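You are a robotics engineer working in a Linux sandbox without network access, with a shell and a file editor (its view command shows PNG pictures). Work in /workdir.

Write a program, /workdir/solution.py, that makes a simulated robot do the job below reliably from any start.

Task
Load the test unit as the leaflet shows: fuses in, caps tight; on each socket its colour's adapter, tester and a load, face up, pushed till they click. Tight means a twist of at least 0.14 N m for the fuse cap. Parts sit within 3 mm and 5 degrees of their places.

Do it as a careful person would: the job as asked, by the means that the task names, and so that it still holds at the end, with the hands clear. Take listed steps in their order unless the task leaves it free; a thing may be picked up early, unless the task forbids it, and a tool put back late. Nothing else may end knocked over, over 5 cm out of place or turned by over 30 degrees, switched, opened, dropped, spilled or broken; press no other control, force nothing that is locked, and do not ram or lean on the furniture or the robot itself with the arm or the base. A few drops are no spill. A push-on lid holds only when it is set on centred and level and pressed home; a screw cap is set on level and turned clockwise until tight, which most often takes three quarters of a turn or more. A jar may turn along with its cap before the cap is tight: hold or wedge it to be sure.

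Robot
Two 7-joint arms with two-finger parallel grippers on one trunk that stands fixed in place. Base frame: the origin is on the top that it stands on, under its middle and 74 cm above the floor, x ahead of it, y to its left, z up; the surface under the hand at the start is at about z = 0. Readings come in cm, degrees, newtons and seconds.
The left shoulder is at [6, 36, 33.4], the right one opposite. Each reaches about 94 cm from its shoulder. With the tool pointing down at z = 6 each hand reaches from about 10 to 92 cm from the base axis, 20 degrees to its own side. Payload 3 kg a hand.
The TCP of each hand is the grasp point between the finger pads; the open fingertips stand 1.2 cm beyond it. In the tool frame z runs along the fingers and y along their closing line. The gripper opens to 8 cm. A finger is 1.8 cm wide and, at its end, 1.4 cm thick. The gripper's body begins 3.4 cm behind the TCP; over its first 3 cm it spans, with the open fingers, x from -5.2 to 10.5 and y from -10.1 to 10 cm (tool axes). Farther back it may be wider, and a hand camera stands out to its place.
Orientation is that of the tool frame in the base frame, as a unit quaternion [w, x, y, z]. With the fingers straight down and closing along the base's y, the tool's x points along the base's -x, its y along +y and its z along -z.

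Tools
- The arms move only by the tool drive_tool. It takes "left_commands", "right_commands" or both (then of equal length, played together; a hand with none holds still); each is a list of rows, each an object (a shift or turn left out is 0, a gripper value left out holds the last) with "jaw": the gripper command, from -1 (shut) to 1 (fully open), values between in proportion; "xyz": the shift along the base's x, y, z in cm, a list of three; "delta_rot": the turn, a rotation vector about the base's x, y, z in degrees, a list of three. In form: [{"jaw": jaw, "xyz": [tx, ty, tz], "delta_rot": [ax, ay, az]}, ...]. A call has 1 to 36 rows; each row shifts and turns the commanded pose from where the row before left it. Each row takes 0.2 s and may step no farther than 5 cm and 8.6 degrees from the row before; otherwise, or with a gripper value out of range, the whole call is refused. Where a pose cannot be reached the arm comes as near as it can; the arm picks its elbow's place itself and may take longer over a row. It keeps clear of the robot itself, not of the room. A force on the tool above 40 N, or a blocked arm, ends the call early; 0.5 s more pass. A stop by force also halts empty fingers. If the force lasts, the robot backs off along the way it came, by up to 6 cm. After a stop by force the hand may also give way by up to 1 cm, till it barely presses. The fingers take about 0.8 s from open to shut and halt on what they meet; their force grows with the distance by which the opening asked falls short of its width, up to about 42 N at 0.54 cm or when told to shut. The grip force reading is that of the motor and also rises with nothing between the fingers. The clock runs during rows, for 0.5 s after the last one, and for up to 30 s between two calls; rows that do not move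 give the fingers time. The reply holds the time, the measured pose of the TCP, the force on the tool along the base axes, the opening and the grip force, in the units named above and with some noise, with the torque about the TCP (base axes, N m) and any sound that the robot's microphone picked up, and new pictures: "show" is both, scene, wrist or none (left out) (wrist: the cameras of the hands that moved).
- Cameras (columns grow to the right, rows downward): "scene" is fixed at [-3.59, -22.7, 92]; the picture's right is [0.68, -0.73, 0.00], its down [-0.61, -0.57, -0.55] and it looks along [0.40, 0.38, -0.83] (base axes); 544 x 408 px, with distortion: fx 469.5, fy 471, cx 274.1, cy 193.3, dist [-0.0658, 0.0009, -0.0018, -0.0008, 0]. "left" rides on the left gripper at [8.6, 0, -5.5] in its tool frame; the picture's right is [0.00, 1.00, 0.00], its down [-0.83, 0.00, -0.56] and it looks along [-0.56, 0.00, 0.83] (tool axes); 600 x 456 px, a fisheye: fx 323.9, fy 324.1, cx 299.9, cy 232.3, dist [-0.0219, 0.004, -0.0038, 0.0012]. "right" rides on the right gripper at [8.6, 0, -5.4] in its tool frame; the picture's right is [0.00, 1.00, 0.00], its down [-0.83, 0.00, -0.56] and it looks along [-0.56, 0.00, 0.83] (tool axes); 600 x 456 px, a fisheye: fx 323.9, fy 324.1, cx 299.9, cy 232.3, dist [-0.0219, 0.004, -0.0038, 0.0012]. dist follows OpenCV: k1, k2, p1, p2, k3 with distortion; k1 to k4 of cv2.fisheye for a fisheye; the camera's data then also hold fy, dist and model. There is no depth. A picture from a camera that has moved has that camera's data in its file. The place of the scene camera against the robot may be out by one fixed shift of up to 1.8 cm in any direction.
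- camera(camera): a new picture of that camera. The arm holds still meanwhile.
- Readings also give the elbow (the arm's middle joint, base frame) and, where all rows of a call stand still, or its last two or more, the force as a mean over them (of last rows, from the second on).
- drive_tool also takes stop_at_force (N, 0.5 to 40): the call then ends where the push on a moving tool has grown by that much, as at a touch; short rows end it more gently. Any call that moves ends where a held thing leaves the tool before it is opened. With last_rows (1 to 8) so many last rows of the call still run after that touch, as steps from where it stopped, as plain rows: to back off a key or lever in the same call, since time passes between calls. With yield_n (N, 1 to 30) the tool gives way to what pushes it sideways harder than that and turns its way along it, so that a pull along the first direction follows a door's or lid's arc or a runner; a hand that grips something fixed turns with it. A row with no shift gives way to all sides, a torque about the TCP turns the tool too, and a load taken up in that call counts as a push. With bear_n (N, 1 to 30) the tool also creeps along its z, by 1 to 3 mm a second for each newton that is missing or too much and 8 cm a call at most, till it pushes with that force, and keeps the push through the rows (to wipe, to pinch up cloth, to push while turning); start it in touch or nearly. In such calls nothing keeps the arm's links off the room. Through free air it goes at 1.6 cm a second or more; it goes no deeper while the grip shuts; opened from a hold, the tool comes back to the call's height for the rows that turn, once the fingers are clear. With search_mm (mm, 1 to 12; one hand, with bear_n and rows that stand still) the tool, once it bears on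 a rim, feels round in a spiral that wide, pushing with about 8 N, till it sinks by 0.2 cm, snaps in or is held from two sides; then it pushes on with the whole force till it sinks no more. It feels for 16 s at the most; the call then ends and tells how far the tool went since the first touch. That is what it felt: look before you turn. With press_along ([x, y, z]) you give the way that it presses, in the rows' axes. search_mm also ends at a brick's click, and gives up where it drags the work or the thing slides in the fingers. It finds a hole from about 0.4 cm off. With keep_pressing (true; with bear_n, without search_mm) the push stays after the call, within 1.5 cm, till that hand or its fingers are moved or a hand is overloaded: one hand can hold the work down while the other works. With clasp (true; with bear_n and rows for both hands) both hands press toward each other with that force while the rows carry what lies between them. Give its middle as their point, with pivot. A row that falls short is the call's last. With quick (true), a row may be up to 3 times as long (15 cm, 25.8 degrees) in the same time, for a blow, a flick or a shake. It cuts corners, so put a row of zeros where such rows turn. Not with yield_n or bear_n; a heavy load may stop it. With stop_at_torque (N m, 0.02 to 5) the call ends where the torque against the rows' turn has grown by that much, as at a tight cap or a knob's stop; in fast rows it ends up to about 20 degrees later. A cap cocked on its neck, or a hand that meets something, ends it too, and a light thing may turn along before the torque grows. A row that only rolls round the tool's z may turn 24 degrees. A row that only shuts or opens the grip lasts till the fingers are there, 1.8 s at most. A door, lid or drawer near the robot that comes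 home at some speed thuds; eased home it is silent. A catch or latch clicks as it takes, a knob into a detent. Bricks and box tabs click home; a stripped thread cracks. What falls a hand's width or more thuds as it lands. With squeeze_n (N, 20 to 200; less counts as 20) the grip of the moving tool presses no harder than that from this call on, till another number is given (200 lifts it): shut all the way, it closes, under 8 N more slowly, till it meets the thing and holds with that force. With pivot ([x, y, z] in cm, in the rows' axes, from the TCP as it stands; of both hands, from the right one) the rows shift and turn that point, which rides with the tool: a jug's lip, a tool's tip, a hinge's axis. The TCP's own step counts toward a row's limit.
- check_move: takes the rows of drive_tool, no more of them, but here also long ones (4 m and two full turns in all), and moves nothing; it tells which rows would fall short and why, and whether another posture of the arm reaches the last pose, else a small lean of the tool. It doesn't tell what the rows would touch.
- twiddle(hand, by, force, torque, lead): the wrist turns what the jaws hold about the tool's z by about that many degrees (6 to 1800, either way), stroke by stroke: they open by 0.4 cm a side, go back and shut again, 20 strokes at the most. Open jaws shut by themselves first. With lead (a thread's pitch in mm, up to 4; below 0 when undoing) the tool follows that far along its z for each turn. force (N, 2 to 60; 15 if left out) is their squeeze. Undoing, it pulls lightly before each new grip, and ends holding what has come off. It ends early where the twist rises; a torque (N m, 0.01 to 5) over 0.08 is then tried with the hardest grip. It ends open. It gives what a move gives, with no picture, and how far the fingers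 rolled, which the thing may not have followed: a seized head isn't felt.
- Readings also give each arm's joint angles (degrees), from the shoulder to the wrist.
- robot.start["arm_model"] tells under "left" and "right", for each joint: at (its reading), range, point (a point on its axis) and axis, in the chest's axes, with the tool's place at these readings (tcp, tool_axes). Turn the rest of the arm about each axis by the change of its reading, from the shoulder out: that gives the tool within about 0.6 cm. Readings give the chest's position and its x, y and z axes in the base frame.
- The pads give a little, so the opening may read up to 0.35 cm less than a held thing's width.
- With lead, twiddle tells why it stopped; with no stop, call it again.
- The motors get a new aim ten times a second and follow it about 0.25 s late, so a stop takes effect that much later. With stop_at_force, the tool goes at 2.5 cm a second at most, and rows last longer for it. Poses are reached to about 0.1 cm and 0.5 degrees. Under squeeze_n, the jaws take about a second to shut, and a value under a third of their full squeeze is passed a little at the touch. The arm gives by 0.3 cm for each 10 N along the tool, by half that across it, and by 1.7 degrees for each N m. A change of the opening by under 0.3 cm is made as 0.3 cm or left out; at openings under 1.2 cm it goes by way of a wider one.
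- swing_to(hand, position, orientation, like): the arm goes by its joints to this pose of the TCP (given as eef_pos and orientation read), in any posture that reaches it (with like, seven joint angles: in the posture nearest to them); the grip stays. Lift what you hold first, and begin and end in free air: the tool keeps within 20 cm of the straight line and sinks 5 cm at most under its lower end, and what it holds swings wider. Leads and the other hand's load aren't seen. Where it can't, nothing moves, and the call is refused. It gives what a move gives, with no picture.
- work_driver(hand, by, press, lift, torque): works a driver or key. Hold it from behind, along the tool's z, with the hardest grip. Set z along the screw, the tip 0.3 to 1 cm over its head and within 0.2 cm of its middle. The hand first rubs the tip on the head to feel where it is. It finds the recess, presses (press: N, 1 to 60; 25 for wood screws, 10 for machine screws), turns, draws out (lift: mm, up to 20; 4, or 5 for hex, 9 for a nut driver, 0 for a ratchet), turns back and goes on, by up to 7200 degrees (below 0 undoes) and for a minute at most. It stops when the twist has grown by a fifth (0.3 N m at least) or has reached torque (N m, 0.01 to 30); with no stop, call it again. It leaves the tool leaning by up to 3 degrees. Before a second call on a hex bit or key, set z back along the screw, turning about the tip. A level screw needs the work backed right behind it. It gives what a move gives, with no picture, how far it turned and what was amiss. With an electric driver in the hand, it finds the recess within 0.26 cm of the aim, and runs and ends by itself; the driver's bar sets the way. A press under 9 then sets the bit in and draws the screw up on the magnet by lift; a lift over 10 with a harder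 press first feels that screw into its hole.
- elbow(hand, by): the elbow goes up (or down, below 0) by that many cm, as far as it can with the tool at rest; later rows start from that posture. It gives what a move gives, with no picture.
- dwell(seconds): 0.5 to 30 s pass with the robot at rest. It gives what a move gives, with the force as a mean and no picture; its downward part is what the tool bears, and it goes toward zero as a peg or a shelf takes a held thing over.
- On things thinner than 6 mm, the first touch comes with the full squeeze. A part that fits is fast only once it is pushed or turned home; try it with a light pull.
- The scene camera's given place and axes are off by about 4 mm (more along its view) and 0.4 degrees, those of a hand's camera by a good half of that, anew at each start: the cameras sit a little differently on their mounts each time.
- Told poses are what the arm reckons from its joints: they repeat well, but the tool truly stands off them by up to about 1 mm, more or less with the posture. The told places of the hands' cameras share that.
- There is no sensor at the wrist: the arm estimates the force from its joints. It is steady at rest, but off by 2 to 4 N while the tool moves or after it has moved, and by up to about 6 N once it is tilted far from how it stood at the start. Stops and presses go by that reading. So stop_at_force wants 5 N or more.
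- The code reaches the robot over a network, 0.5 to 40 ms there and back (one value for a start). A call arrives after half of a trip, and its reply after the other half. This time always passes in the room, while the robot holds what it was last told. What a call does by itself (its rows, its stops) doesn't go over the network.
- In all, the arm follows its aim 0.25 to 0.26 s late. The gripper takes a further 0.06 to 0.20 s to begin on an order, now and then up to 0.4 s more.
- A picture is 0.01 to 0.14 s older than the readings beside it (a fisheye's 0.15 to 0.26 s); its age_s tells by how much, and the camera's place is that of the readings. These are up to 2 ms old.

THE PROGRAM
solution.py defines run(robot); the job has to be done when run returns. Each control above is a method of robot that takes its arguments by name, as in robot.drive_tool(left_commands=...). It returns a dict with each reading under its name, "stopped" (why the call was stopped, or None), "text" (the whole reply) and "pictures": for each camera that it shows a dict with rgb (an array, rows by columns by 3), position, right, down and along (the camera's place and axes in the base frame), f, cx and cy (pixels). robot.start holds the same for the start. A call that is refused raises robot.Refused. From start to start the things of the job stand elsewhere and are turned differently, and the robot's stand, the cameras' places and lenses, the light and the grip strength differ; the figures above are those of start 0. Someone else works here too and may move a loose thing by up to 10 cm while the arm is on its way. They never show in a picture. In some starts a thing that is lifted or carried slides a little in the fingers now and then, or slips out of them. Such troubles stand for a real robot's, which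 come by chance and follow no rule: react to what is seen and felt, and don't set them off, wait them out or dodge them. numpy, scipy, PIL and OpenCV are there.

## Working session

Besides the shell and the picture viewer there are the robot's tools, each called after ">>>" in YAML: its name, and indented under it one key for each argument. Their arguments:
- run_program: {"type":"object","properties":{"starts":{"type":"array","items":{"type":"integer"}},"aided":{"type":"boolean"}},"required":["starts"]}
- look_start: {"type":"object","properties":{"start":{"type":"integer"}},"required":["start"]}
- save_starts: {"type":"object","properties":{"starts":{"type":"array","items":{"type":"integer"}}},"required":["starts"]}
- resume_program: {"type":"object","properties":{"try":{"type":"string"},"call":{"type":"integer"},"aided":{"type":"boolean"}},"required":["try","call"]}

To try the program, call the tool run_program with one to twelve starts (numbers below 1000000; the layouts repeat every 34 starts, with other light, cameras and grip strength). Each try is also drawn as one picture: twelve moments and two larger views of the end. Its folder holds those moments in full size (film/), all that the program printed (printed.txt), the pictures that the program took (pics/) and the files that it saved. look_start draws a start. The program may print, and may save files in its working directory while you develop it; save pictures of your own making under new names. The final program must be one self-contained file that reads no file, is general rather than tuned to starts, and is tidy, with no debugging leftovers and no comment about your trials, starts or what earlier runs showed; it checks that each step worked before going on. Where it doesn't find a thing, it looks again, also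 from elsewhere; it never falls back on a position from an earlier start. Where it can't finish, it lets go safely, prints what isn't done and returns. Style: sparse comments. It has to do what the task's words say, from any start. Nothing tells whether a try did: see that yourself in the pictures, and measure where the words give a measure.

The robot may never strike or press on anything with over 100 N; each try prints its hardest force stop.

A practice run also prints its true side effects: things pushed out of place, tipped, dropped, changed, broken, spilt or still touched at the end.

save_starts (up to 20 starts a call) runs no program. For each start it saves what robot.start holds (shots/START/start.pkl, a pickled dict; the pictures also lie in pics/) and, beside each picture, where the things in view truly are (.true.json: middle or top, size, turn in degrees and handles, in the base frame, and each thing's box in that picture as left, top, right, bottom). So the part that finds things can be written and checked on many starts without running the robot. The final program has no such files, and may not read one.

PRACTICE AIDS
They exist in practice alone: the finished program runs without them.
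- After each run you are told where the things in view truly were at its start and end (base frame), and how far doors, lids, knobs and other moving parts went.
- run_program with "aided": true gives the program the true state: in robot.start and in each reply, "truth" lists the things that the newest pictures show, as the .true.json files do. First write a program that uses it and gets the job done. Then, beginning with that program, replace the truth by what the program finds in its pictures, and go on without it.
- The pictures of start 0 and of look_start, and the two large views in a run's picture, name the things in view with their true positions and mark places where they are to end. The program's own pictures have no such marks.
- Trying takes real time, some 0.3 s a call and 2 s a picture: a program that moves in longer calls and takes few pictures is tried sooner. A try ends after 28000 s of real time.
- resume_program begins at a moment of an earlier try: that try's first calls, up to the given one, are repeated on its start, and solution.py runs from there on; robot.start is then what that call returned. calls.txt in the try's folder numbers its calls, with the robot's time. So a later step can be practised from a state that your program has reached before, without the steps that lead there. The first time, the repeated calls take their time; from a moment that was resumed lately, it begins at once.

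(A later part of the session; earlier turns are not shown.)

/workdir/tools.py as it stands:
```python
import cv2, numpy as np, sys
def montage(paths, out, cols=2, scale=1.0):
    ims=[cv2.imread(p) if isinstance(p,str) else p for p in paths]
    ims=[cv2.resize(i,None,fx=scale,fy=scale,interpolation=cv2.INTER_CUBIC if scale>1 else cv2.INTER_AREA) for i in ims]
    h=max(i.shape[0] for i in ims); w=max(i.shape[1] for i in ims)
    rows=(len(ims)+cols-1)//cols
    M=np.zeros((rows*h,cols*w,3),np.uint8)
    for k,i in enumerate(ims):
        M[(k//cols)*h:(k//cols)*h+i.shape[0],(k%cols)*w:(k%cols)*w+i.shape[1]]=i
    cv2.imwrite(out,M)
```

```bash
cd /workdir; cat > dist.py <<'E'
import json,pickle,numpy as np,glob,collections
D=collections.defaultdict(list)
for s in range(34):
    seen={}
    for c in ['scene','left','right']:
        for t in json.load(open(f'shots/{s}/pics/000_{c}.true.json'))['things']:
            seen[(t['name'],tuple(t['centre']))]=t
    d=pickle.load(open(f'shots/{s}/start.pkl','rb'))
    print(s,len(seen),d['left_eef_pos'],d['right_eef_pos'],d['pictures']['scene']['position'],d['pictures']['scene']['f'],d['pictures']['left']['f'],d['pictures']['left']['rgb'].shape,d['pictures']['left']['model'], d['chest position'])
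    for t in seen.values(): D[t['name']].append(t['centre']+[t['yaw'],t['tilt']]+t['size'])
for k,v in D.items():
    v=np.array(v); print(k,len(v),v.min(0),v.max(0))
import cv2
im=np.full((1100,800,3),255,np.uint8)
col={'cartridge fuse':(0,0,255),'fuse cap':(0,0,0),'power adapter':(255,0,0),'usb tester':(0,160,0),'load resistor':(0,160,220)}
for k,v in D.items():
    for p in v:
        cv2.circle(im,(int(p[0]*10),int(750-p[1]*10)),4,col.get(k,(255,0,255)),-1)
for x in range(0,80,10): cv2.line(im,(x*10,0),(x*10,1100),(200,200,200)); cv2.putText(im,str(x),(x*10,20),0,.5,(0,0,0))
for y in range(-30,80,10): cv2.line(im,(0,750-y*10),(800,750-y*10),(200,200,200)); cv2.putText(im,str(y),(0,750-y*10),0,.5,(0,0,0))
cv2.imwrite('v/a.png',im)
E
sleep 5; python3 dist.py
```

```text
0 16 [34.52, 41.02, 30.06] [47.75, 8.58, 35.86] [ -3.59 -22.7   92.  ] 469.5 323.9 (456, 600, 3) fisheye [-0.01, -0.01, 33.38]
1 16 [46.01, 48.95, 35.85] [57.43, 9.24, 28.99] [ 9.77 96.   63.48] 494.5 323.9 (456, 600, 3) fisheye [-0.01, 0.01, 33.39]
2 16 [51.98, 17.14, 30.7] [49.8, -34.97, 26.76] [-7.75 29.58 82.06] 509.4 323.9 (456, 600, 3) fisheye [-0.01, 0.01, 33.39]
3 16 [46.35, 48.63, 29.84] [54.26, 3.34, 36.27] [ 6.03 84.3  77.96] 487.6 323.9 (456, 600, 3) fisheye [0.01, 0.01, 33.39]
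4 16 [66.3, 15.78, 29.89] [51.12, -25.4, 29.91] [ 10.31 -94.18  74.58] 469.3 323.9 (456, 600, 3) fisheye [0.0, -0.0, 33.4]
5 16 [33.34, 51.91, 34.31] [50.88, 10.19, 30.18] [-10.82  66.32  75.29] 522.8 323.9 (456, 600, 3) fisheye [0.01, -0.01, 33.39]
6 16 [45.54, 50.05, 37.24] [55.38, 8.08, 36.34] [13.32 74.7  79.16] 468.4 323.9 (456, 600, 3) fisheye [0.01, 0.02, 33.39]
7 16 [53.09, 17.75, 29.54] [52.68, -26.15, 31.45] [-20.07  24.8   89.3 ] 530.6 323.9 (456, 600, 3) fisheye [-0.01, 0.01, 33.39]
8 16 [33.19, 46.84, 29.46] [55.38, 8.14, 29.68] [-10.12 -28.11  87.05] 476.2 323.9 (456, 600, 3) fisheye [0.0, -0.0, 33.4]
9 16 [51.23, 17.94, 36.28] [57.51, -37.14, 36.74] [-18.33  30.46  77.12] 467.9 323.9 (456, 600, 3) fisheye [0.0, 0.0, 33.41]
10 16 [35.01, 45.63, 35.65] [55.18, 9.51, 28.14] [-9.59 83.62 62.9 ] 530.6 323.9 (456, 600, 3) fisheye [-0.01, 0.01, 33.4]
11 16 [66.96, 19.36, 35.05] [55.55, -25.09, 35.02] [ 12.6 -87.6  78.8] 470.8 323.9 (456, 600, 3) fisheye [-0.0, 0.01, 33.4]
12 16 [54.3, 14.41, 32.75] [48.85, -30.68, 34.54] [-19.55  33.92  78.05] 530.6 323.9 (456, 600, 3) fisheye [0.01, -0.01, 33.39]
13 16 [32.8, 46.52, 32.04] [53.01, 3.74, 29.73] [-11.31 -26.11  77.42] 439.4 323.9 (456, 600, 3) fisheye [0.01, 0.01, 33.4]
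14 16 [52.66, 13.54, 29.69] [46.64, -29.91, 36.86] [  8.47 -81.78  82.53] 422.3 323.9 (456, 600, 3) fisheye [0.0, 0.01, 33.39]
15 16 [66.34, 14.6, 27.69] [47.34, -28.77, 33.07] [-18.79  32.3   72.4 ] 509.4 323.9 (456, 600, 3) fisheye [-0.01, -0.0, 33.42]
16 16 [62.86, 19.25, 35.79] [51.15, -33.32, 35.03] [-13.51  30.4   95.62] 530.6 323.9 (456, 600, 3) fisheye [-0.0, -0.02, 33.4]
17 16 [54.21, 18.43, 30.3] [51.71, -24.99, 27.21] [-7.82 28.67 93.55] 530.6 323.9 (456, 600, 3) fisheye [-0.01, -0.01, 33.4]
18 16 [42.79, 49.86, 35.67] [48.36, 3.43, 30.39] [  0.87 -18.29  88.59] 462.5 323.9 (456, 600, 3) fisheye [-0.01, -0.0, 33.4]
19 16 [41.77, 44.63, 37.25] [53.81, 1.34, 33.67] [ -2.83 -24.71  91.15] 399.8 323.9 (456, 600, 3) fisheye [0.0, 0.02, 33.39]
20 16 [40.01, 55.54, 37.31] [55.87, 10.4, 31.42] [ 10.39 101.02  66.4 ] 502.9 323.9 (456, 600, 3) fisheye [0.01, -0.01, 33.39]
21 16 [37.13, 48.92, 32.93] [59.78, 11.69, 29.11] [ -0.48 -22.88  82.12] 467.2 323.9 (456, 600, 3) fisheye [0.01, 0.01, 33.39]
22 16 [54.71, 11.86, 26.31] [57.39, -30.5, 33.84] [ 11.02 -90.36  67.89] 470.6 323.9 (456, 600, 3) fisheye [0.0, -0.02, 33.4]
23 16 [40.63, 41.97, 35.92] [58.06, 8.57, 31.0] [-20.4  -30.86  66.94] 461.1 323.9 (456, 600, 3) fisheye [-0.02, 0.01, 33.4]
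24 16 [55.71, 28.44, 33.14] [57.31, -36.0, 24.05] [  5.01 -91.22  66.55] 449.6 323.9 (456, 600, 3) fisheye [0.0, 0.02, 33.42]
25 16 [39.77, 56.99, 37.3] [55.24, 9.16, 30.62] [  1.74 -21.72  88.5 ] 385.2 323.9 (456, 600, 3) fisheye [0.01, 0.0, 33.39]
26 16 [45.35, 49.5, 32.34] [55.65, 5.96, 30.99] [15.93 90.6  60.07] 466.0 323.9 (456, 600, 3) fisheye [0.02, -0.02, 33.4]
27 16 [60.56, 13.59, 34.14] [56.76, -27.96, 31.9] [ 13.89 -89.47  75.43] 476.4 323.9 (456, 600, 3) fisheye [-0.01, -0.0, 33.38]
28 16 [31.86, 43.0, 35.68] [56.73, 6.69, 28.21] [  1.09   8.2  105.48] 530.6 323.9 (456, 600, 3) fisheye [0.0, 0.02, 33.39]
29 16 [59.5, 17.43, 37.0] [57.5, -39.37, 33.36] [13.1 57.2 69.2] 530.6 323.9 (456, 600, 3) fisheye [-0.01, -0.02, 33.38]
30 16 [50.34, 26.82, 30.13] [53.46, -16.78, 29.78] [  4.8  -65.86  86.72] 468.0 323.9 (456, 600, 3) fisheye [0.01, -0.01, 33.42]
31 16 [38.18, 47.96, 27.23] [52.7, 5.76, 36.58] [ -2.23 -28.25  88.22] 505.4 323.9 (456, 600, 3) fisheye [-0.01, 0.01, 33.41]
32 16 [31.5, 45.62, 34.05] [48.48, 1.86, 36.64] [ -6.78 -17.24  93.76] 503.3 323.9 (456, 600, 3) fisheye [-0.01, -0.0, 33.39]
33 16 [60.94, 22.1, 33.07] [54.33, -28.94, 28.61] [  5.61 -87.74  70.34] 482.0 323.9 (456, 600, 3) fisheye [0.0, -0.01, 33.4]
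cartridge fuse 131 [  11.3  -53.9    1.9 -179.     0.     1.     1.     3.8] [ 55.9  56.    2.1 173.    0.    1.    1.    3.8]
power adapter 109 [  26.5   -1.2    1.6 -104.    90.     4.4    2.8    6.6] [ 38.9  56.9   1.6 -77.   90.    4.4   2.8   6.6]
usb tester 102 [  13.3  -53.     0.8 -131.    90.     2.4    1.6    6.6] [ 46.1  19.    0.8 -50.   90.    2.4   1.6   6.6]
load resistor 102 [  14.4  -53.9    1.  -126.    90.     2.8    2.     5.2] [ 53.7  20.6   1.  -51.   90.    2.8   2.    5.2]
fuse cap 100 [   8.3  -52.4    1.4 -178.     0.     2.8    2.8    2.8] [ 61.9  67.5   1.4 178.    0.    2.8   2.8   2.8]
```

View /workdir/v/a.png

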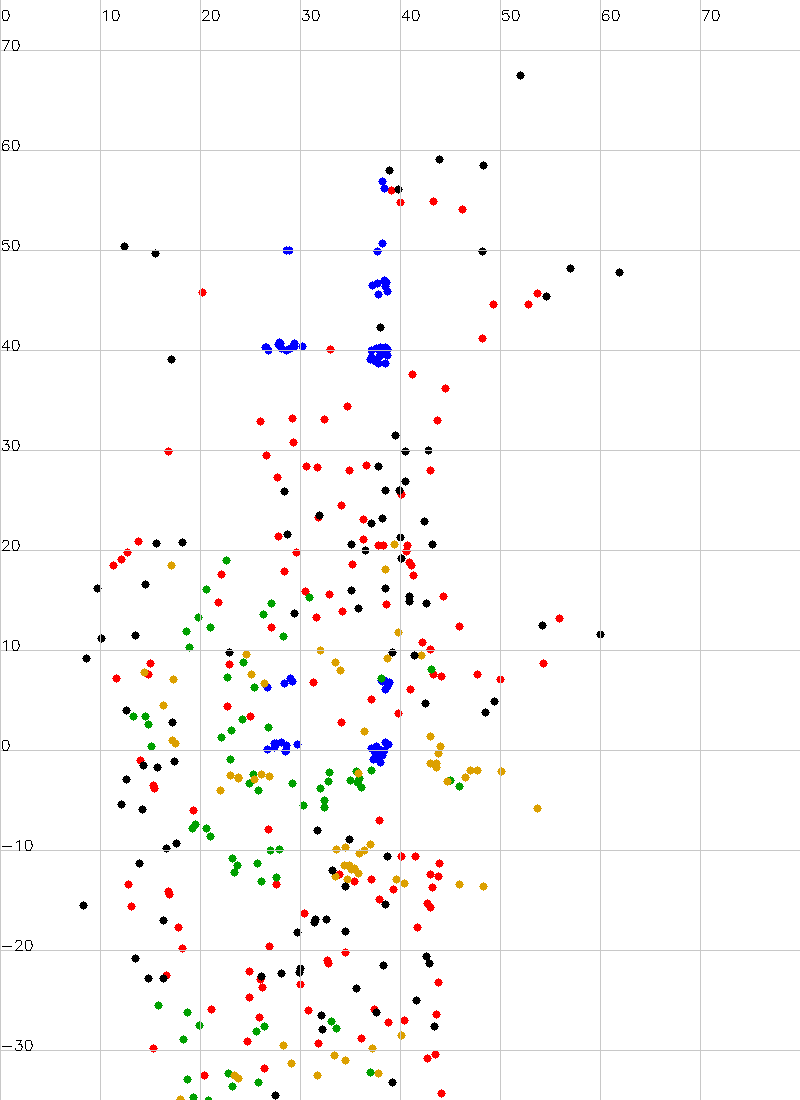

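```bash
cd /workdir; python3 -c "
from tools import *
montage(['shots/%d/pics/000_scene.png'%i for i in range(12,24)],'v/a.png',3,1)
montage(['shots/%d/pics/000_scene.png'%i for i in range(24,34)],'v/b.png',3,1)
"
python3 - <<'E'
import json
for s in range(34):
    seen={}
    for c in ['scene','left','right']:
        for t in json.load(open(f'/workdir/shots/{s}/pics/000_{c}.true.json'))['things']:
            seen[(t['name'],tuple(t['centre']))]=t
    print(s,' '.join('%s(%.0f,%.0f%s)'%({'cartridge fuse':'F','fuse cap':'C','power adapter':'A','usb tester':'T','load resistor':'L'}[t['name']],t['centre'][0],t['centre'][1],(',%d'%(t['yaw']+90)) if t['tilt'] else '') for t in sorted(seen.values(),key=lambda t:t['name'])))
E
```

```text
0 F(44,33) F(40,4) F(36,21) F(14,-1) C(18,21) C(43,21) C(39,58) L(32,10,-24) L(37,-9,-24) L(40,12,-27) A(38,40,5) A(29,40,-4) A(38,47,3) T(23,-12,12) T(22,1,-1) T(37,-2,-3)
1 F(19,-6) F(27,30) F(15,8) F(39,56) C(14,-2) C(14,17) C(62,48) L(25,8,16) L(36,-12,-21) L(39,9,-30) A(38,39,0) A(28,41,1) A(39,47,3) T(26,-11,-20) T(25,-3,-30) T(36,-4,18)
2 F(40,-27) F(36,-29) F(42,-11) F(30,-16) C(14,-6) C(38,-22) C(32,-26) L(24,-33,-12) L(34,-53,-12) L(48,-41,1) A(38,0,6) A(29,0,-4) A(38,7,3) T(23,-44,-27) T(26,-38,-1) T(33,-43,1)
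3 F(40,55) F(20,46) F(30,16) F(34,3) C(35,16) C(37,23) C(38,28) L(16,4,-18) L(34,-13,15) L(42,10,16) A(39,40,6) A(26,40,1) A(38,47,6) T(20,-7,16) T(19,10,8) T(46,-4,-7)
4 F(18,-20) F(25,-25) F(20,-54) F(35,-13) C(42,-51) C(30,-22) C(49,5) L(29,-31,32) L(34,-48,-9) L(48,-42,-16) A(38,1,3) A(27,0,-3) A(38,7,3) T(24,-44,23) T(19,-26,27) T(37,-32,-11)
5 F(40,26) F(43,10) F(35,19) F(35,28) C(29,22) C(42,5) C(40,32) L(17,1,-23) L(40,-13,-7) L(44,-2,20) A(38,40,8) A(29,41,0) A(38,47,3) T(28,-10,-10) T(21,16,-7) T(29,-3,1)
6 F(48,41) F(32,23) F(41,6) F(12,7) C(40,19) C(40,26) C(29,14) L(17,7,26) L(34,-10,-5) L(44,-1,21) A(38,40,5) A(29,40,-8) A(38,47,3) T(21,-8,10) T(23,-1,-12) T(33,-3,-3)
7 F(13,-16) F(48,8) F(26,-32) F(44,-26) C(22,-37) C(29,-52) C(54,12) L(22,-44,11) L(38,-53,-19) L(44,-41,15) A(39,1,5) A(29,0,-4) A(38,7,3) T(20,-49,10) T(34,-28,12) T(31,-43,14)
8 F(12,19) F(43,55) F(22,18) F(38,20) C(13,4) C(17,39) C(38,26) L(25,-3,20) L(35,-12,-2) L(34,9,37) A(38,40,7) A(29,40,-4) A(38,47,3) T(24,-12,-23) T(19,12,27) T(45,-3,20)
9 F(25,-22) F(37,-26) F(44,-11) C(12,-5) C(33,-12) C(39,-33) L(26,-44,2) L(38,-52,25) L(43,-39,0) A(38,-0,5) A(27,1,0) A(38,7,3) A(29,7,-1) T(30,-52,14) T(21,-35,29) T(36,-44,11)
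10 F(54,46) F(22,15) F(27,12) F(41,18) C(39,10) C(28,26) C(40,56) L(23,-2,4) L(48,-14,3) L(54,-6,-23) A(39,40,7) A(30,40,1) A(37,46,-1) T(13,3,24) T(23,7,-4) T(33,-2,4)
11 F(40,-11) F(39,-27) F(43,-14) C(18,-9) C(28,-34) C(32,-8) L(21,-44,7) L(34,-52,-33) L(48,-42,1) A(38,-0,5) A(29,0,-4) A(38,7,3) A(28,7,-2) T(25,-50,8) T(26,-28,1) T(35,-43,15)
12 F(18,-18) F(39,15) F(20,-32) F(17,-14) C(8,-16) C(33,-17) C(42,-25) L(20,-43,7) L(39,-49,-16) L(38,-32,-8) A(38,0,5) A(30,1,-2) A(39,6,-2) T(23,-52,-13) T(16,-26,-23) T(30,-45,-20)
13 F(28,18) F(34,24) F(44,7) F(42,11) C(40,30) C(42,23) C(48,50) L(18,1,17) L(34,-12,2) L(45,-3,-1) A(38,40,13) A(28,41,-4) A(38,47,3) T(19,-8,21) T(20,13,24) T(30,-6,9)
14 F(34,-12) F(38,-7) F(44,-34) F(30,-23) C(14,-21) C(32,-17) C(36,-24) L(24,-43,-15) L(40,-54,-2) L(49,-42,7) A(38,-0,1) A(28,1,0) A(38,7,3) T(26,-53,-10) T(26,-28,-8) T(45,-49,-1)
15 F(26,-27) F(23,9) F(44,-23) F(17,-14) C(34,-18) C(34,-14) C(48,4) L(22,-44,0) L(36,-53,-1) L(44,-41,4) A(38,-1,9) A(28,1,1) A(38,7,3) T(27,-49,-19) T(33,-27,21) T(23,-32,18)
16 F(13,-13) F(26,-24) F(43,-12) F(43,-16) C(16,-23) C(16,-2) C(60,12) L(26,-44,6) L(34,-49,-28) L(34,-31,15) A(38,0,-6) A(29,0,-4) A(39,7,6) T(22,-52,-2) T(18,-29,-23) T(36,-43,4)
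17 F(17,-22) F(15,-4) F(28,-13) F(38,-15) C(43,-21) C(30,-22) L(18,-35,0) L(44,-53,-12) L(40,-28,-6) A(37,0,4) A(29,0,-4) A(38,7,3) A(29,7,-3) T(28,-48,-3) T(22,-40,21) T(46,-44,27)
18 F(29,31) F(28,27) F(43,28) F(32,33) C(38,42) C(12,50) C(52,68) L(17,18,26) L(36,2,7) L(38,18,-11) A(38,50,-1) A(29,50,-6) A(38,56,-2) T(24,3,-16) T(21,12,-20) T(38,7,8)
19 F(25,3) F(11,18) F(33,16) F(36,23) C(17,3) C(14,-11) C(38,16) L(34,8,26) L(36,-10,-26) L(46,-3,-7) A(38,39,1) A(29,40,-4) A(38,47,3) T(27,-10,18) T(26,-4,-2) T(35,-3,-7)
20 F(34,14) F(29,33) F(17,30) F(13,20) C(36,20) C(41,10) C(44,59) L(25,10,-26) L(34,-10,-9) L(47,-2,15) A(38,39,4) A(29,40,-4) A(39,46,6) T(14,3,-16) T(25,-2,11) T(36,-3,-8)
21 F(41,38) F(32,13) F(33,40) F(35,34) C(16,50) C(10,11) C(40,27) L(26,7,3) L(36,-2,-20) L(39,21,-12) A(38,51,0) A(29,50,-4) A(38,57,2) T(23,2,4) T(23,19,18) T(43,8,3)
22 F(39,-14) F(33,-21) F(44,-13) C(31,-17) C(26,-23) C(35,-9) L(23,-32,-7) L(44,-54,-10) L(43,-38,-17) A(38,-0,5) A(27,0,0) A(38,6,-1) A(29,7,-3) T(24,-49,-4) T(22,-38,-14) T(35,-42,2)
23 F(46,54) F(30,20) F(14,21) F(44,36) C(38,23) C(43,15) C(36,14) L(14,8,18) L(36,-10,27) L(43,-1,-14) A(38,39,-3) A(28,41,-8) A(38,46,2) T(21,-9,2) T(28,11,36) T(32,-4,7)
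24 F(15,-30) F(37,-13) F(54,9) C(28,-22) C(17,-10) C(43,-21) L(33,-30,22) L(37,-49,5) L(47,-42,20) A(37,-1,1) A(29,0,-4) A(38,7,-1) A(29,7,-3) T(24,-45,-21) T(23,-34,11) T(35,-42,-4)
25 F(31,7) F(15,-4) F(41,18) F(38,20) C(43,30) C(14,12) C(57,48) L(22,-4,5) L(35,-12,3) L(44,0,8) A(37,39,6) A(29,40,-4) A(38,46,7) T(23,-11,-19) T(27,15,-25) T(27,2,-10)
26 F(41,20) F(46,12) F(37,28) F(28,21) C(9,9) C(41,15) C(55,45) L(24,-3,6) L(40,-13,-14) L(43,1,3) A(38,40,5) A(29,40,-3) A(38,47,3) T(28,-13,-20) T(25,6,19) T(32,-5,7)
27 F(34,-20) F(43,-31) F(21,-26) C(27,-35) C(15,-23) C(32,-28) L(26,-43,19) L(38,-53,-10) L(45,-41,0) A(38,0,12) A(29,0,-4) A(38,7,3) A(27,6,0) T(29,-51,-26) T(19,-35,16) T(38,-46,-8)
28 F(53,45) F(41,19) F(15,9) F(37,5) C(17,-1) C(35,21) C(48,58) L(24,-3,10) L(35,-13,-18) L(50,-2,10) A(37,40,-2) A(27,40,-10) A(38,47,3) T(26,-13,-11) T(26,14,40) T(32,-6,11)
29 F(42,-18) F(31,-26) F(25,-29) F(32,-29) C(13,-3) C(43,-28) C(16,-17) L(24,-44,0) L(36,-48,3) L(37,-30,39) A(38,0,10) A(29,0,-4) A(38,7,1) T(23,-52,10) T(26,-33,5) T(46,-39,-33)
30 F(56,13) F(50,7) F(23,4) F(26,-23) C(30,-18) C(38,-15) L(32,-32,-7) L(34,-49,-14) L(45,-39,-23) A(38,-0,-5) A(29,0,1) A(38,7,3) A(29,7,-3) T(18,-43,16) T(20,-28,14) T(27,-42,4)
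31 F(26,33) F(32,28) F(44,15) F(49,45) C(23,10) C(10,16) C(40,21) L(27,-3,-1) L(46,-13,0) L(44,-0,26) A(37,39,2) A(27,40,-3) A(38,47,3) T(15,0,24) T(31,15,7) T(36,-3,-17)
32 F(41,20) F(31,28) F(43,8) F(27,-8) C(16,21) C(32,24) C(41,15) L(26,-2,-4) L(35,-12,-36) L(48,-2,-13) A(38,40,-14) A(28,40,-3) A(38,47,3) T(15,3,-41) T(24,9,31) T(36,-2,-9)
33 F(27,-20) F(43,-15) F(44,-30) F(33,-21) C(38,-26) C(27,-50) C(39,-11) L(28,-30,22) L(36,-48,-7) L(44,-40,-18) A(38,-0,5) A(28,-0,-5) A(39,7,4) T(25,-43,-4) T(19,-33,9) T(35,-43,2)
```

View /workdir/v/a.png

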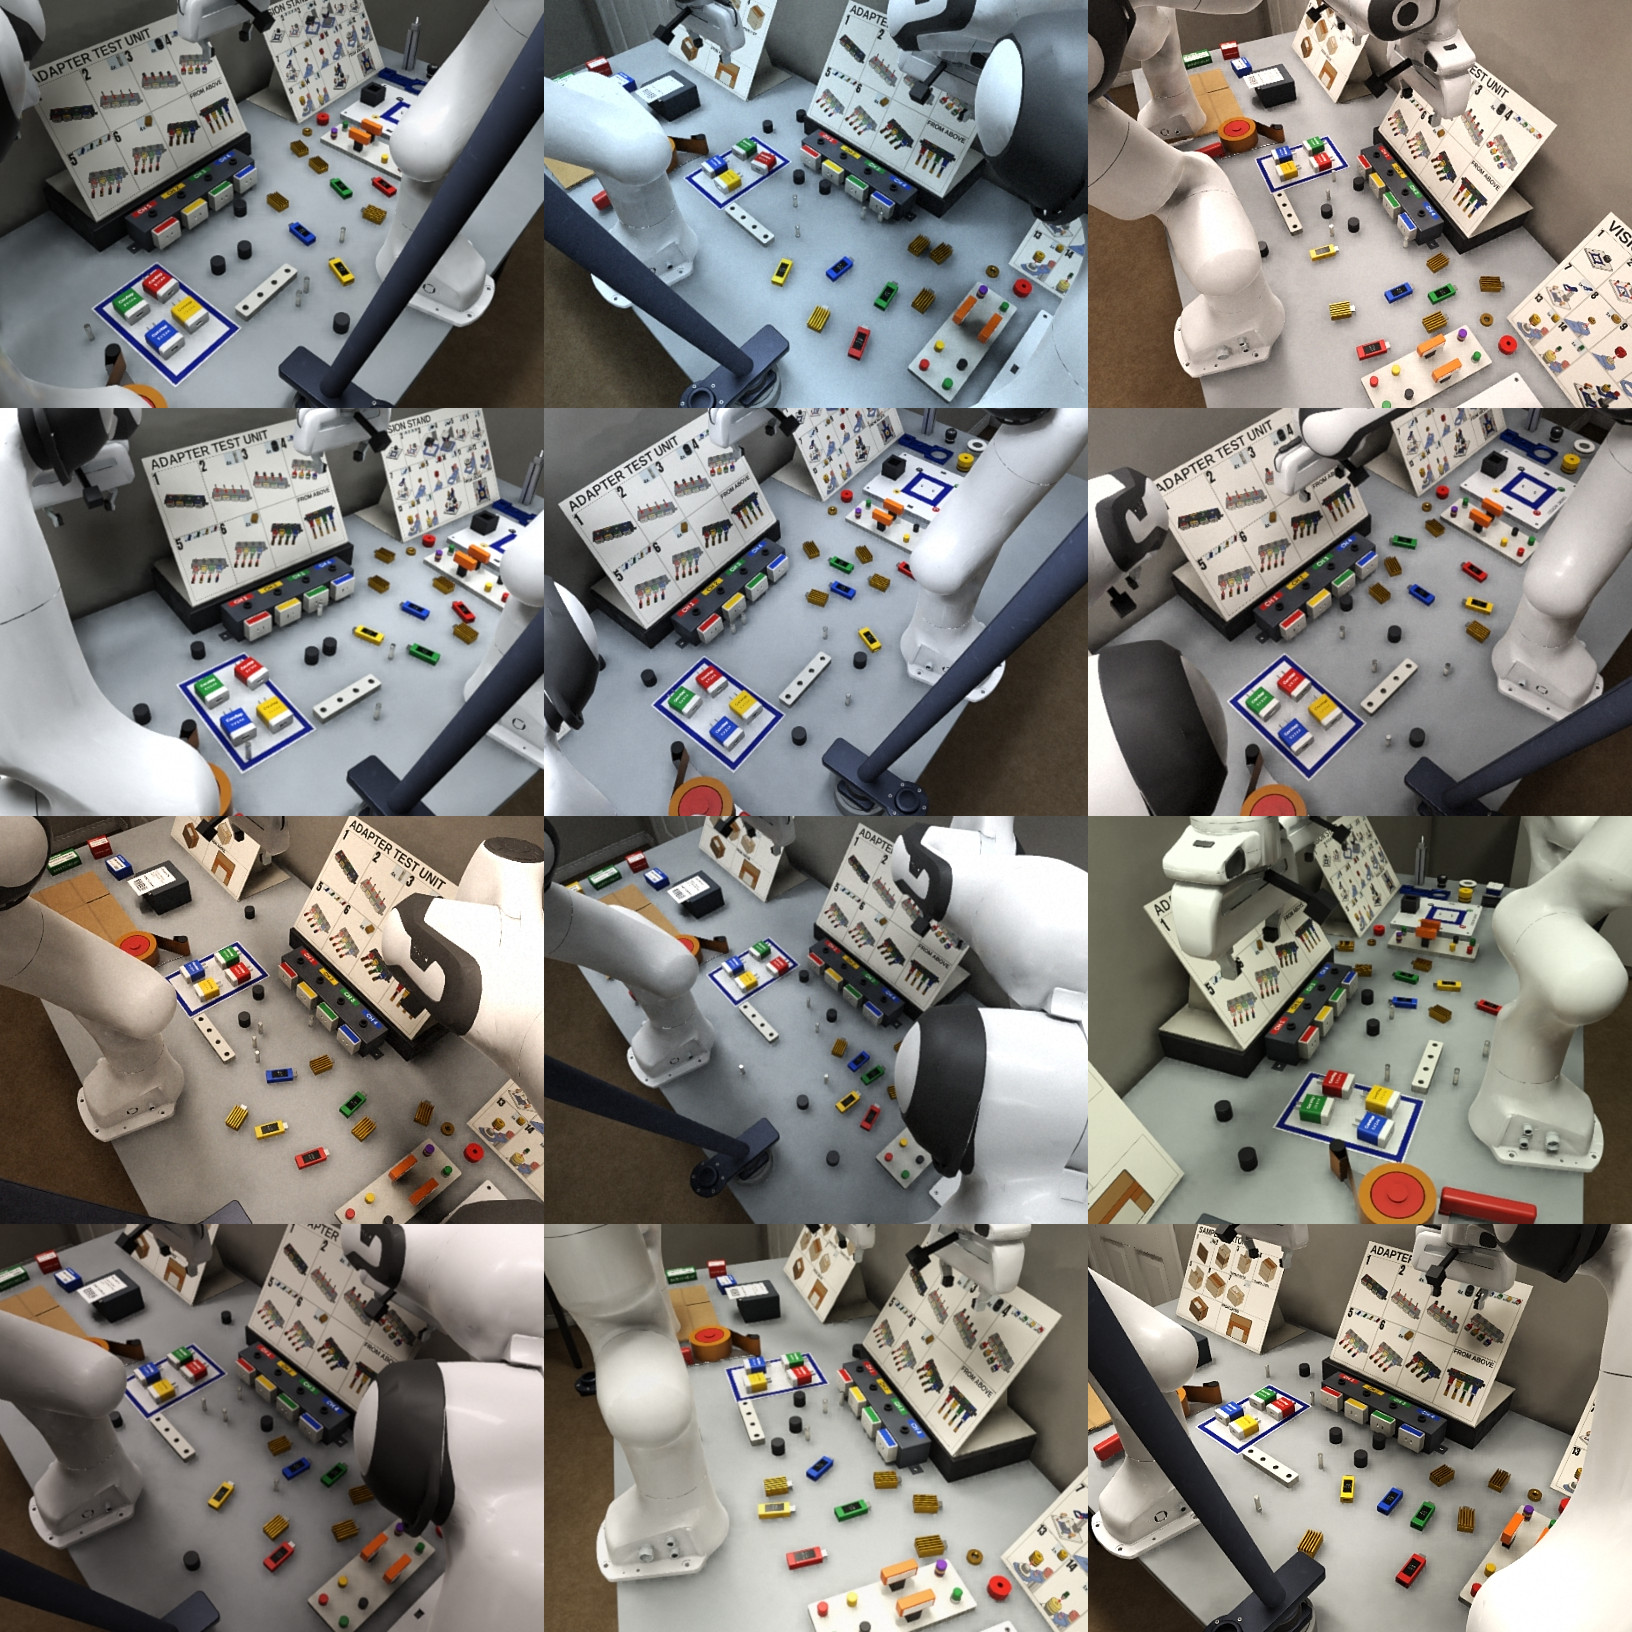

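View /workdir/v/b.png

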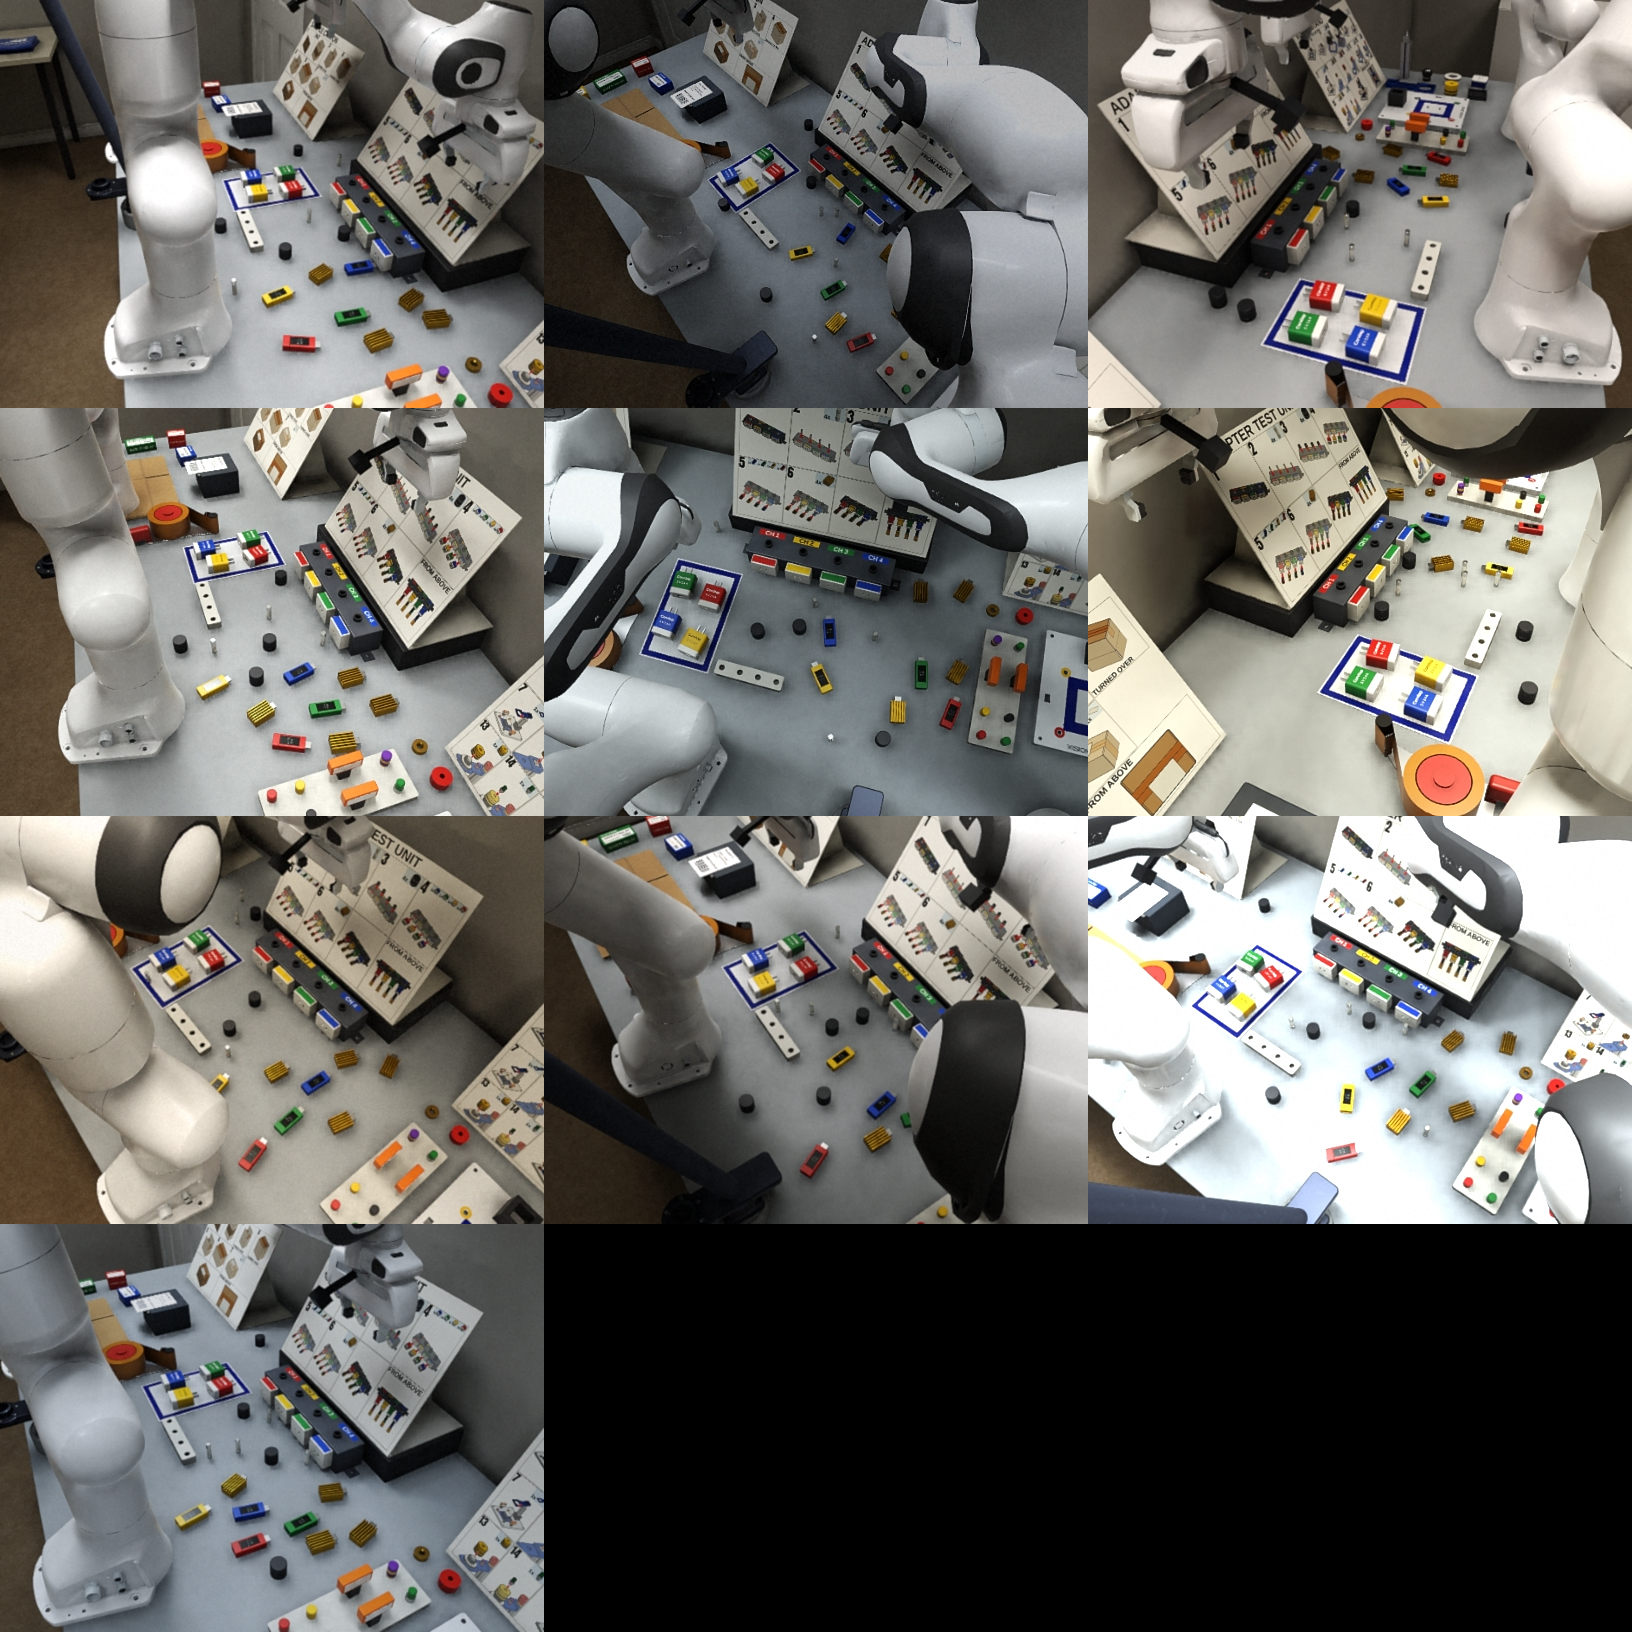

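```bash
cd /workdir; cat > base.py <<'E'
import numpy as np, pickle, os
from scipy.spatial.transform import Rotation as Rot
DOWN=np.diag([-1.,1,-1])
def Rz(a): return Rot.from_euler('z',a,degrees=True).as_matrix()
def Ry(a): return Rot.from_euler('y',a,degrees=True).as_matrix()
def Rx(a): return Rot.from_euler('x',a,degrees=True).as_matrix()
class Bot:
    def __init__(s,robot):
        s.r=robot; s.last=robot.start; s.log=[]
    def pose(s,h):
        q=s.last[h+'_orientation']
        return np.array(s.last[h+'_eef_pos'],float),Rot.from_quat([q[1],q[2],q[3],q[0]]).as_matrix()
    def drive(s,h,rows,**k):
        s.last=s.r.drive_tool(**{h+'_commands':rows},**k); return s.last
    def go(s,h,p,R=None,jaw=None,step=4.,**k):
        p0,R0=s.pose(h); R=R0 if R is None else R
        d=np.array(p,float)-p0; w=Rot.from_matrix(R@R0.T).as_rotvec(degrees=True)
        n=max(1,int(np.ceil(max(np.linalg.norm(d)/step,np.linalg.norm(w)/8))))
        row={'xyz':list(d/n),'delta_rot':list(w/n)}
        if jaw is not None: row['jaw']=jaw
        while n>36: s.drive(h,[row]*36,**k); n-=36
        return s.drive(h,[row]*n,**k)
    def snap(s,c,tag=''):
        r=s.r.camera(camera=c); p=dict(r['pictures'][c]); p['tag']=tag; p['cam']=c
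        if c!='scene': p['tool']=s.pose(c); p['q']=s.last[c+'_joint angles']; p['width']=s.last[c+'_grip_width']
        p['truth']=r.get('truth')
        s.log.append(p); return p
    def save(s): pickle.dump(s.log,open('log.pkl','wb'))
E
cat > solution.py <<'E'
import sys,os; sys.path.insert(0,'/workdir')
from base import *
def run(robot):
    print(os.getcwd(), [a for a in dir(robot) if not a.startswith('_')])
    b=Bot(robot)
    r=b.go('left',[25,52,32]); print(r['text'])
    r=robot.camera(camera='scene'); print(r['text'], r.keys())
    for p,R in [([45,20,30],Ry(-30)@DOWN),([50,26,27],Ry(-30)@DOWN),([50,14,27],Ry(-30)@DOWN),([50,26,21],Ry(-20)@DOWN),([50,14,21],Ry(-20)@DOWN),
       ([50,20,20],DOWN),([50,26,13],DOWN),([50,14,13],DOWN),([44,14,10],DOWN),([44,26,10],DOWN),([38,26,9],Ry(-15)@DOWN),([38,14,9],Ry(-15)@DOWN),([40,10,10],DOWN),([38,-2,10],DOWN),([36,10,25],Ry(20)@DOWN)]:
        r=b.go('right',p,R); print(p,r['stopped'],r['right_eef_pos'],r['right_joint angles'],r['time'])
        b.snap('right')
    b.snap('scene')
    print(robot.check_move(right_commands=[{'xyz':[100,0,0]}]))
    b.save()
E
```

```text
(no output)
```

>>> run_program:
  starts: [0]
  aided: true

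```text
start 0: the program ran to its end; ended at 23 s after 34 calls; force stops 0; side effects: none; picture: runs/004_start0/film.png
truly, at the start (base frame, cm): cartridge fuse middle [43.7, 33.0, 1.9], turned 73.0 degrees; cartridge fuse middle [39.8, 3.7, 1.9], turned 166.0 degrees; cartridge fuse middle [36.3, 21.1, 1.9], turned -79.0 degrees; cartridge fuse middle [14.0, -1.0, 1.9], turned -179.0 degrees; power adapter middle [38.0, 39.8, 1.6], turned -85.0 degrees; usb tester middle [23.4, -12.2, 0.8], turned -78.0 degrees; load resistor middle [32.0, 10.0, 1.0], turned -114.0 degrees; fuse cap middle [18.2, 20.8, 1.4], turned -49.0 degrees; power adapter middle [28.6, 40.0, 1.6], turned -94.0 degrees; usb tester middle [22.1, 1.3, 0.8], turned -91.0 degrees; load resistor middle [37.0, -9.4, 1.0], turned -114.0 degrees; fuse cap middle [43.2, 20.6, 1.4], turned -102.0 degrees; power adapter middle [38.4, 47.0, 1.6], turned -87.0 degrees; usb tester middle [37.1, -2.0, 0.8], turned -93.0 degrees; load resistor middle [39.8, 11.8, 1.0], turned -117.0 degrees; fuse cap middle [38.9, 58.0, 1.4], turned 112.0 degrees
truly, at the end (base frame, cm): cartridge fuse middle [43.7, 33.0, 1.9], turned 73.0 degrees; cartridge fuse middle [39.8, 3.7, 1.9], turned 166.0 degrees; cartridge fuse middle [36.3, 21.1, 1.9], turned -79.0 degrees; cartridge fuse middle [14.0, -1.0, 1.9], turned -179.0 degrees; power adapter middle [38.0, 39.8, 1.6], turned -85.0 degrees; usb tester middle [23.4, -12.2, 0.8], turned -78.0 degrees; load resistor middle [32.0, 10.0, 1.0], turned -114.0 degrees; fuse cap middle [18.2, 20.8, 1.4], turned -49.0 degrees; power adapter middle [28.6, 40.0, 1.6], turned -94.0 degrees; usb tester middle [22.1, 1.3, 0.8], turned -91.0 degrees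; load resistor middle [37.0, -9.4, 1.0], turned -114.0 degrees; fuse cap middle [43.2, 20.6, 1.4], turned -102.0 degrees; power adapter middle [38.4, 47.0, 1.6], turned -87.0 degrees; usb tester middle [37.1, -2.0, 0.8], turned -93.0 degrees; load resistor middle [39.8, 11.8, 1.0], turned -117.0 degrees; fuse cap middle [38.9, 58.0, 1.4], turned 112.0 degrees
 60.9, 114.0, -4.2, 65.8, 59.2] 23.2
{'stopped': None, 'text': 'right hand would fall short: row 1 (row 1: the arm is stretched; short by 72.7 cm and 0.0 degrees; no clear posture reaches the last pose from here)', 'right hand would fall short': 'row 1 (row 1: the arm is stretched; short by 72.7 cm and 0.0 degrees; no clear posture reaches the last pose from here)', 'truth': [{'name': 'cartridge fuse', 'centre': [43.7, 33.0, 1.9], 'size': [1.0, 1.0, 3.8], 'yaw': 73.0, 'tilt': 0, 'foot_top_z': [0.0, 3.8]}, {'name': 'cartridge fuse', 'centre': [39.8, 3.7, 1.9], 'size': [1.0, 1.0, 3.8], 'yaw': 166.0, 'tilt': 0, 'foot_top_z': [0.0, 3.8]}, {'name': 'cartridge fuse', 'centre': [36.3, 21.1, 1.9], 'size': [1.0, 1.0, 3.8], 'yaw': -79.0, 'tilt': 0, 'foot_top_z': [0.0, 3.8]}, {'name': 'cartridge fuse', 'centre': [14.0, -1.0, 1.9], 'size': [1.0, 1.0, 3.8], 'yaw': -179.0, 'tilt': 0, 'foot_top_z': [0.0, 3.8]}, {'name': 'power adapter', 'centre': [38.0, 39.8, 1.6], 'size': [4.4, 2.8, 6.6], 'yaw': -85.0, 'tilt': 90, 'foot_top_z': [0.2, 3.0]}, {'name': 'usb tester', 'centre': [23.4, -12.2, 0.8], 'size': [2.4, 1.6, 6.6], 'yaw': -78.0, 'tilt': 90, 'foot_top_z': [0.0, 1.6]}, {'name': 'load resistor', 'centre': [32.0, 10.0, 1.0], 'size': [2.8, 2.0, 5.2], 'yaw': -114.0, 'tilt': 90, 'foot_top_z': [0.0, 2.0]}, {'name': 'fuse cap', 'centre': [18.2, 20.8, 1.4], 'size': [2.8, 2.8, 2.8], 'yaw': -49.0, 'tilt': 0, 'foot_top_z': [0.0, 2.8]}, {'name':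 'power adapter', 'centre': [28.6, 40.0, 1.6], 'size': [4.4, 2.8, 6.6], 'yaw': -94.0, 'tilt': 90, 'foot_top_z': [0.2, 3.0]}, {'name': 'usb tester', 'centre': [22.1, 1.3, 0.8], 'size': [2.4, 1.6, 6.6], 'yaw': -91.0, 'tilt': 90, 'foot_top_z': [0.0, 1.6]}, {'name': 'load resistor', 'centre': [37.0, -9.4, 1.0], 'size': [2.8, 2.0, 5.2], 'yaw': -114.0, 'tilt': 90, 'foot_top_z': [0.0, 2.0]}, {'name': 'fuse cap', 'centre': [43.2, 20.6, 1.4], 'size': [2.8, 2.8, 2.8], 'yaw': -102.0, 'tilt': 0, 'foot_top_z': [0.0, 2.8]}, {'name': 'power adapter', 'centre': [38.4, 47.0, 1.6], 'size': [4.4, 2.8, 6.6], 'yaw': -87.0, 'tilt': 90, 'foot_top_z': [0.2, 3.0]}, {'name': 'usb tester', 'centre': [37.1, -2.0, 0.8], 'size': [2.4, 1.6, 6.6], 'yaw': -93.0, 'tilt': 90, 'foot_top_z': [0.0, 1.6]}, {'name': 'load resistor', 'centre': [39.8, 11.8, 1.0], 'size': [2.8, 2.0, 5.2], 'yaw': -117.0, 'tilt': 90, 'foot_top_z': [0.0, 2.0]}, {'name': 'fuse cap', 'centre': [38.9, 58.0, 1.4], 'size': [2.8, 2.8, 2.8], 'yaw': 112.0, 'tilt': 0, 'foot_top_z': [0.0, 2.8]}], 'pictures': {}}
```

```bash
cd /workdir; ls runs/004_start0 runs/004_start0/*/; cut -c1-400 runs/004_start0/printed.txt | head -70; head -20 runs/004_start0/calls.txt | cut -c1-300
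```

```text
runs/004_start0:
calls.txt
film
film.png
log.pkl
pics
printed.txt
solution.py

runs/004_start0/film/:
00_0s.png
01_1s.png
02_1s.png
03_8s.png
04_8s.png
05_13s.png
06_13s.png
07_19s.png
08_19s.png
09_23s.png
10_23s.png
11_23s.png

runs/004_start0/pics/:
000_left.json
000_left.png
000_right.json
000_right.png
000_scene.json
000_scene.png
002_scene.json
002_scene.png
004_right.json
004_right.png
006_right.json
006_right.png
008_right.json
008_right.png
011_right.json
011_right.png
013_right.json
013_right.png
015_right.json
015_right.png
017_right.json
017_right.png
020_right.json
020_right.png
022_right.json
022_right.png
024_right.json
024_right.png
026_right.json
026_right.png
029_right.json
029_right.png
031_right.json
031_right.png
033_right.json
033_right.png
035_right.json
035_right.png
036_scene.json
036_scene.png
/workdir/runs/004_start0 ['Refused', 'start']
time: 1.4
left_eef_pos: [24.95, 51.93, 31.99]
left_orientation: [0.002, 0.0, 1.0, -0.002]
left_wrist_force: [-0.5, -0.2, 0.6]
left_moment: [0.03, -0.2, -0.01]
left_grip_width: 7.99
left_grasp_force: 0.0
left_joint angles: [-12.6, -64.9, -24.8, 166.3, -22.6, 77.3, -18.5]
left_elbow: [-19.59, 33.8, 53.6]
right_eef_pos: [47.75, 8.59, 35.86]
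right_orientation: [0.0, 0.0, 1.0, 0.0]
right_wrist_force: [-0.4, 0.7, -0.2]
right_moment: [-0.12, 0.01, -0.04]
right_grip_width: 7.99
right_grasp_force: 0.0
right_joint angles: [7.1, 13.2, 43.5, 101.8, -9.7, 68.8, 53.3]
right_elbow: [18.2, -28.81, 62.79]
left joints allow a turn about the tool's z of: [220.0, -210.0]
chest position: [-0.01, -0.01, 33.38]
chest axes: [[1.0, 0.0001, 0.0], [-0.0001, 1.0, 0.0], [0.0, 0.0, 1.0]]
taken dict_keys(['stopped', 'text', 'taken', 'truth', 'pictures'])
[45, 20, 30] None [45.01, 19.93, 30.09] [28.8, 22.2, 35.5, 102.3, -49.6, 54.5, 89.1] 2.7
[50, 26, 27] None [49.94, 26.03, 26.9] [36.2, 38.4, 31.2, 82.4, -54.5, 59.0, 86.7] 3.9
[50, 14, 27] None [50.05, 14.06, 27.05] [21.5, 20.3, 33.8, 109.4, -51.8, 45.7, 86.8] 6.0
[50, 26, 21] None [50.04, 25.9, 21.0] [34.1, 44.8, 32.6, 79.7, -47.6, 58.1, 81.8] 7.5
[50, 14, 21] None [49.95, 14.02, 21.0] [18.8, 27.9, 35.6, 107.6, -46.6, 44.8, 82.0] 8.7
[50, 20, 20] None [50.06, 19.97, 20.06] [21.7, 44.1, 40.2, 83.8, -30.2, 63.2, 67.6] 10.6
[50, 26, 13] None [50.03, 25.96, 12.94] [32.6, 58.4, 35.1, 67.0, -32.9, 64.3, 68.7] 12.0
[50, 14, 13] None [49.96, 13.98, 13.02] [15.0, 42.2, 39.0, 98.8, -32.9, 51.0, 67.9] 13.3
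[44, 14, 10] None [44.01, 13.99, 10.02] [16.0, 40.4, 39.3, 107.9, -35.8, 44.6, 75.0] 14.4
[44, 26, 10] None [44.01, 25.99, 9.97] [31.4, 55.3, 37.1, 79.7, -36.1, 57.1, 76.3] 15.9
[38, 26, 9] None [38.04, 26.04, 9.1] [40.4, 46.4, 29.0, 93.8, -49.3, 47.1, 96.1] 17.0
[38, 14, 9] None [37.97, 14.09, 8.96] [29.4, 32.0, 29.2, 119.0, -52.7, 34.8, 98.1] 19.2
[40, 10, 10] None [39.99, 10.0, 9.98] [14.0, 32.2, 39.1, 120.9, -33.3, 37.8, 76.2] 20.4
[38, -2, 10] None [38.03, -2.08, 10.03] [-2.7, 18.5, 45.2, 142.6, -28.9, 27.2, 67.0] 21.7
[36, 10, 25] None [35.95, 10.12, 25.01] [-3.8, 23.2, 60.9, 114.0, -4.2, 65.8, 59.2] 23.2
{'stopped': None, 'text': 'right hand would fall short: row 1 (row 1: the arm is stretched; short by 72.7 cm and 0.0 degrees; no clear posture reaches the last pose from here)', 'right hand would fall short': 'row 1 (row 1: the arm is stretched; short by 72.7 cm and 0.0 degrees; no clear posture reaches the last pose from here)', 'truth': [{'name': 'cartridge fuse', 'centre': [43.7, 33.0, 1.9], 's
1 1.4 s drive_tool
2 1.4 s camera
3 2.7 s drive_tool
4 2.7 s camera
5 3.9 s drive_tool
6 3.9 s camera
7 6.0 s drive_tool
8 6.0 s camera
9 7.5 s drive_tool
10 7.5 s camera
11 8.7 s drive_tool
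12 8.7 s camera
13 10.6 s drive_tool
14 10.6 s camera
15 12.0 s drive_tool
16 12.0 s camera
17 13.3 s drive_tool
18 13.3 s camera
19 14.4 s drive_tool
20 14.4 s camera
```

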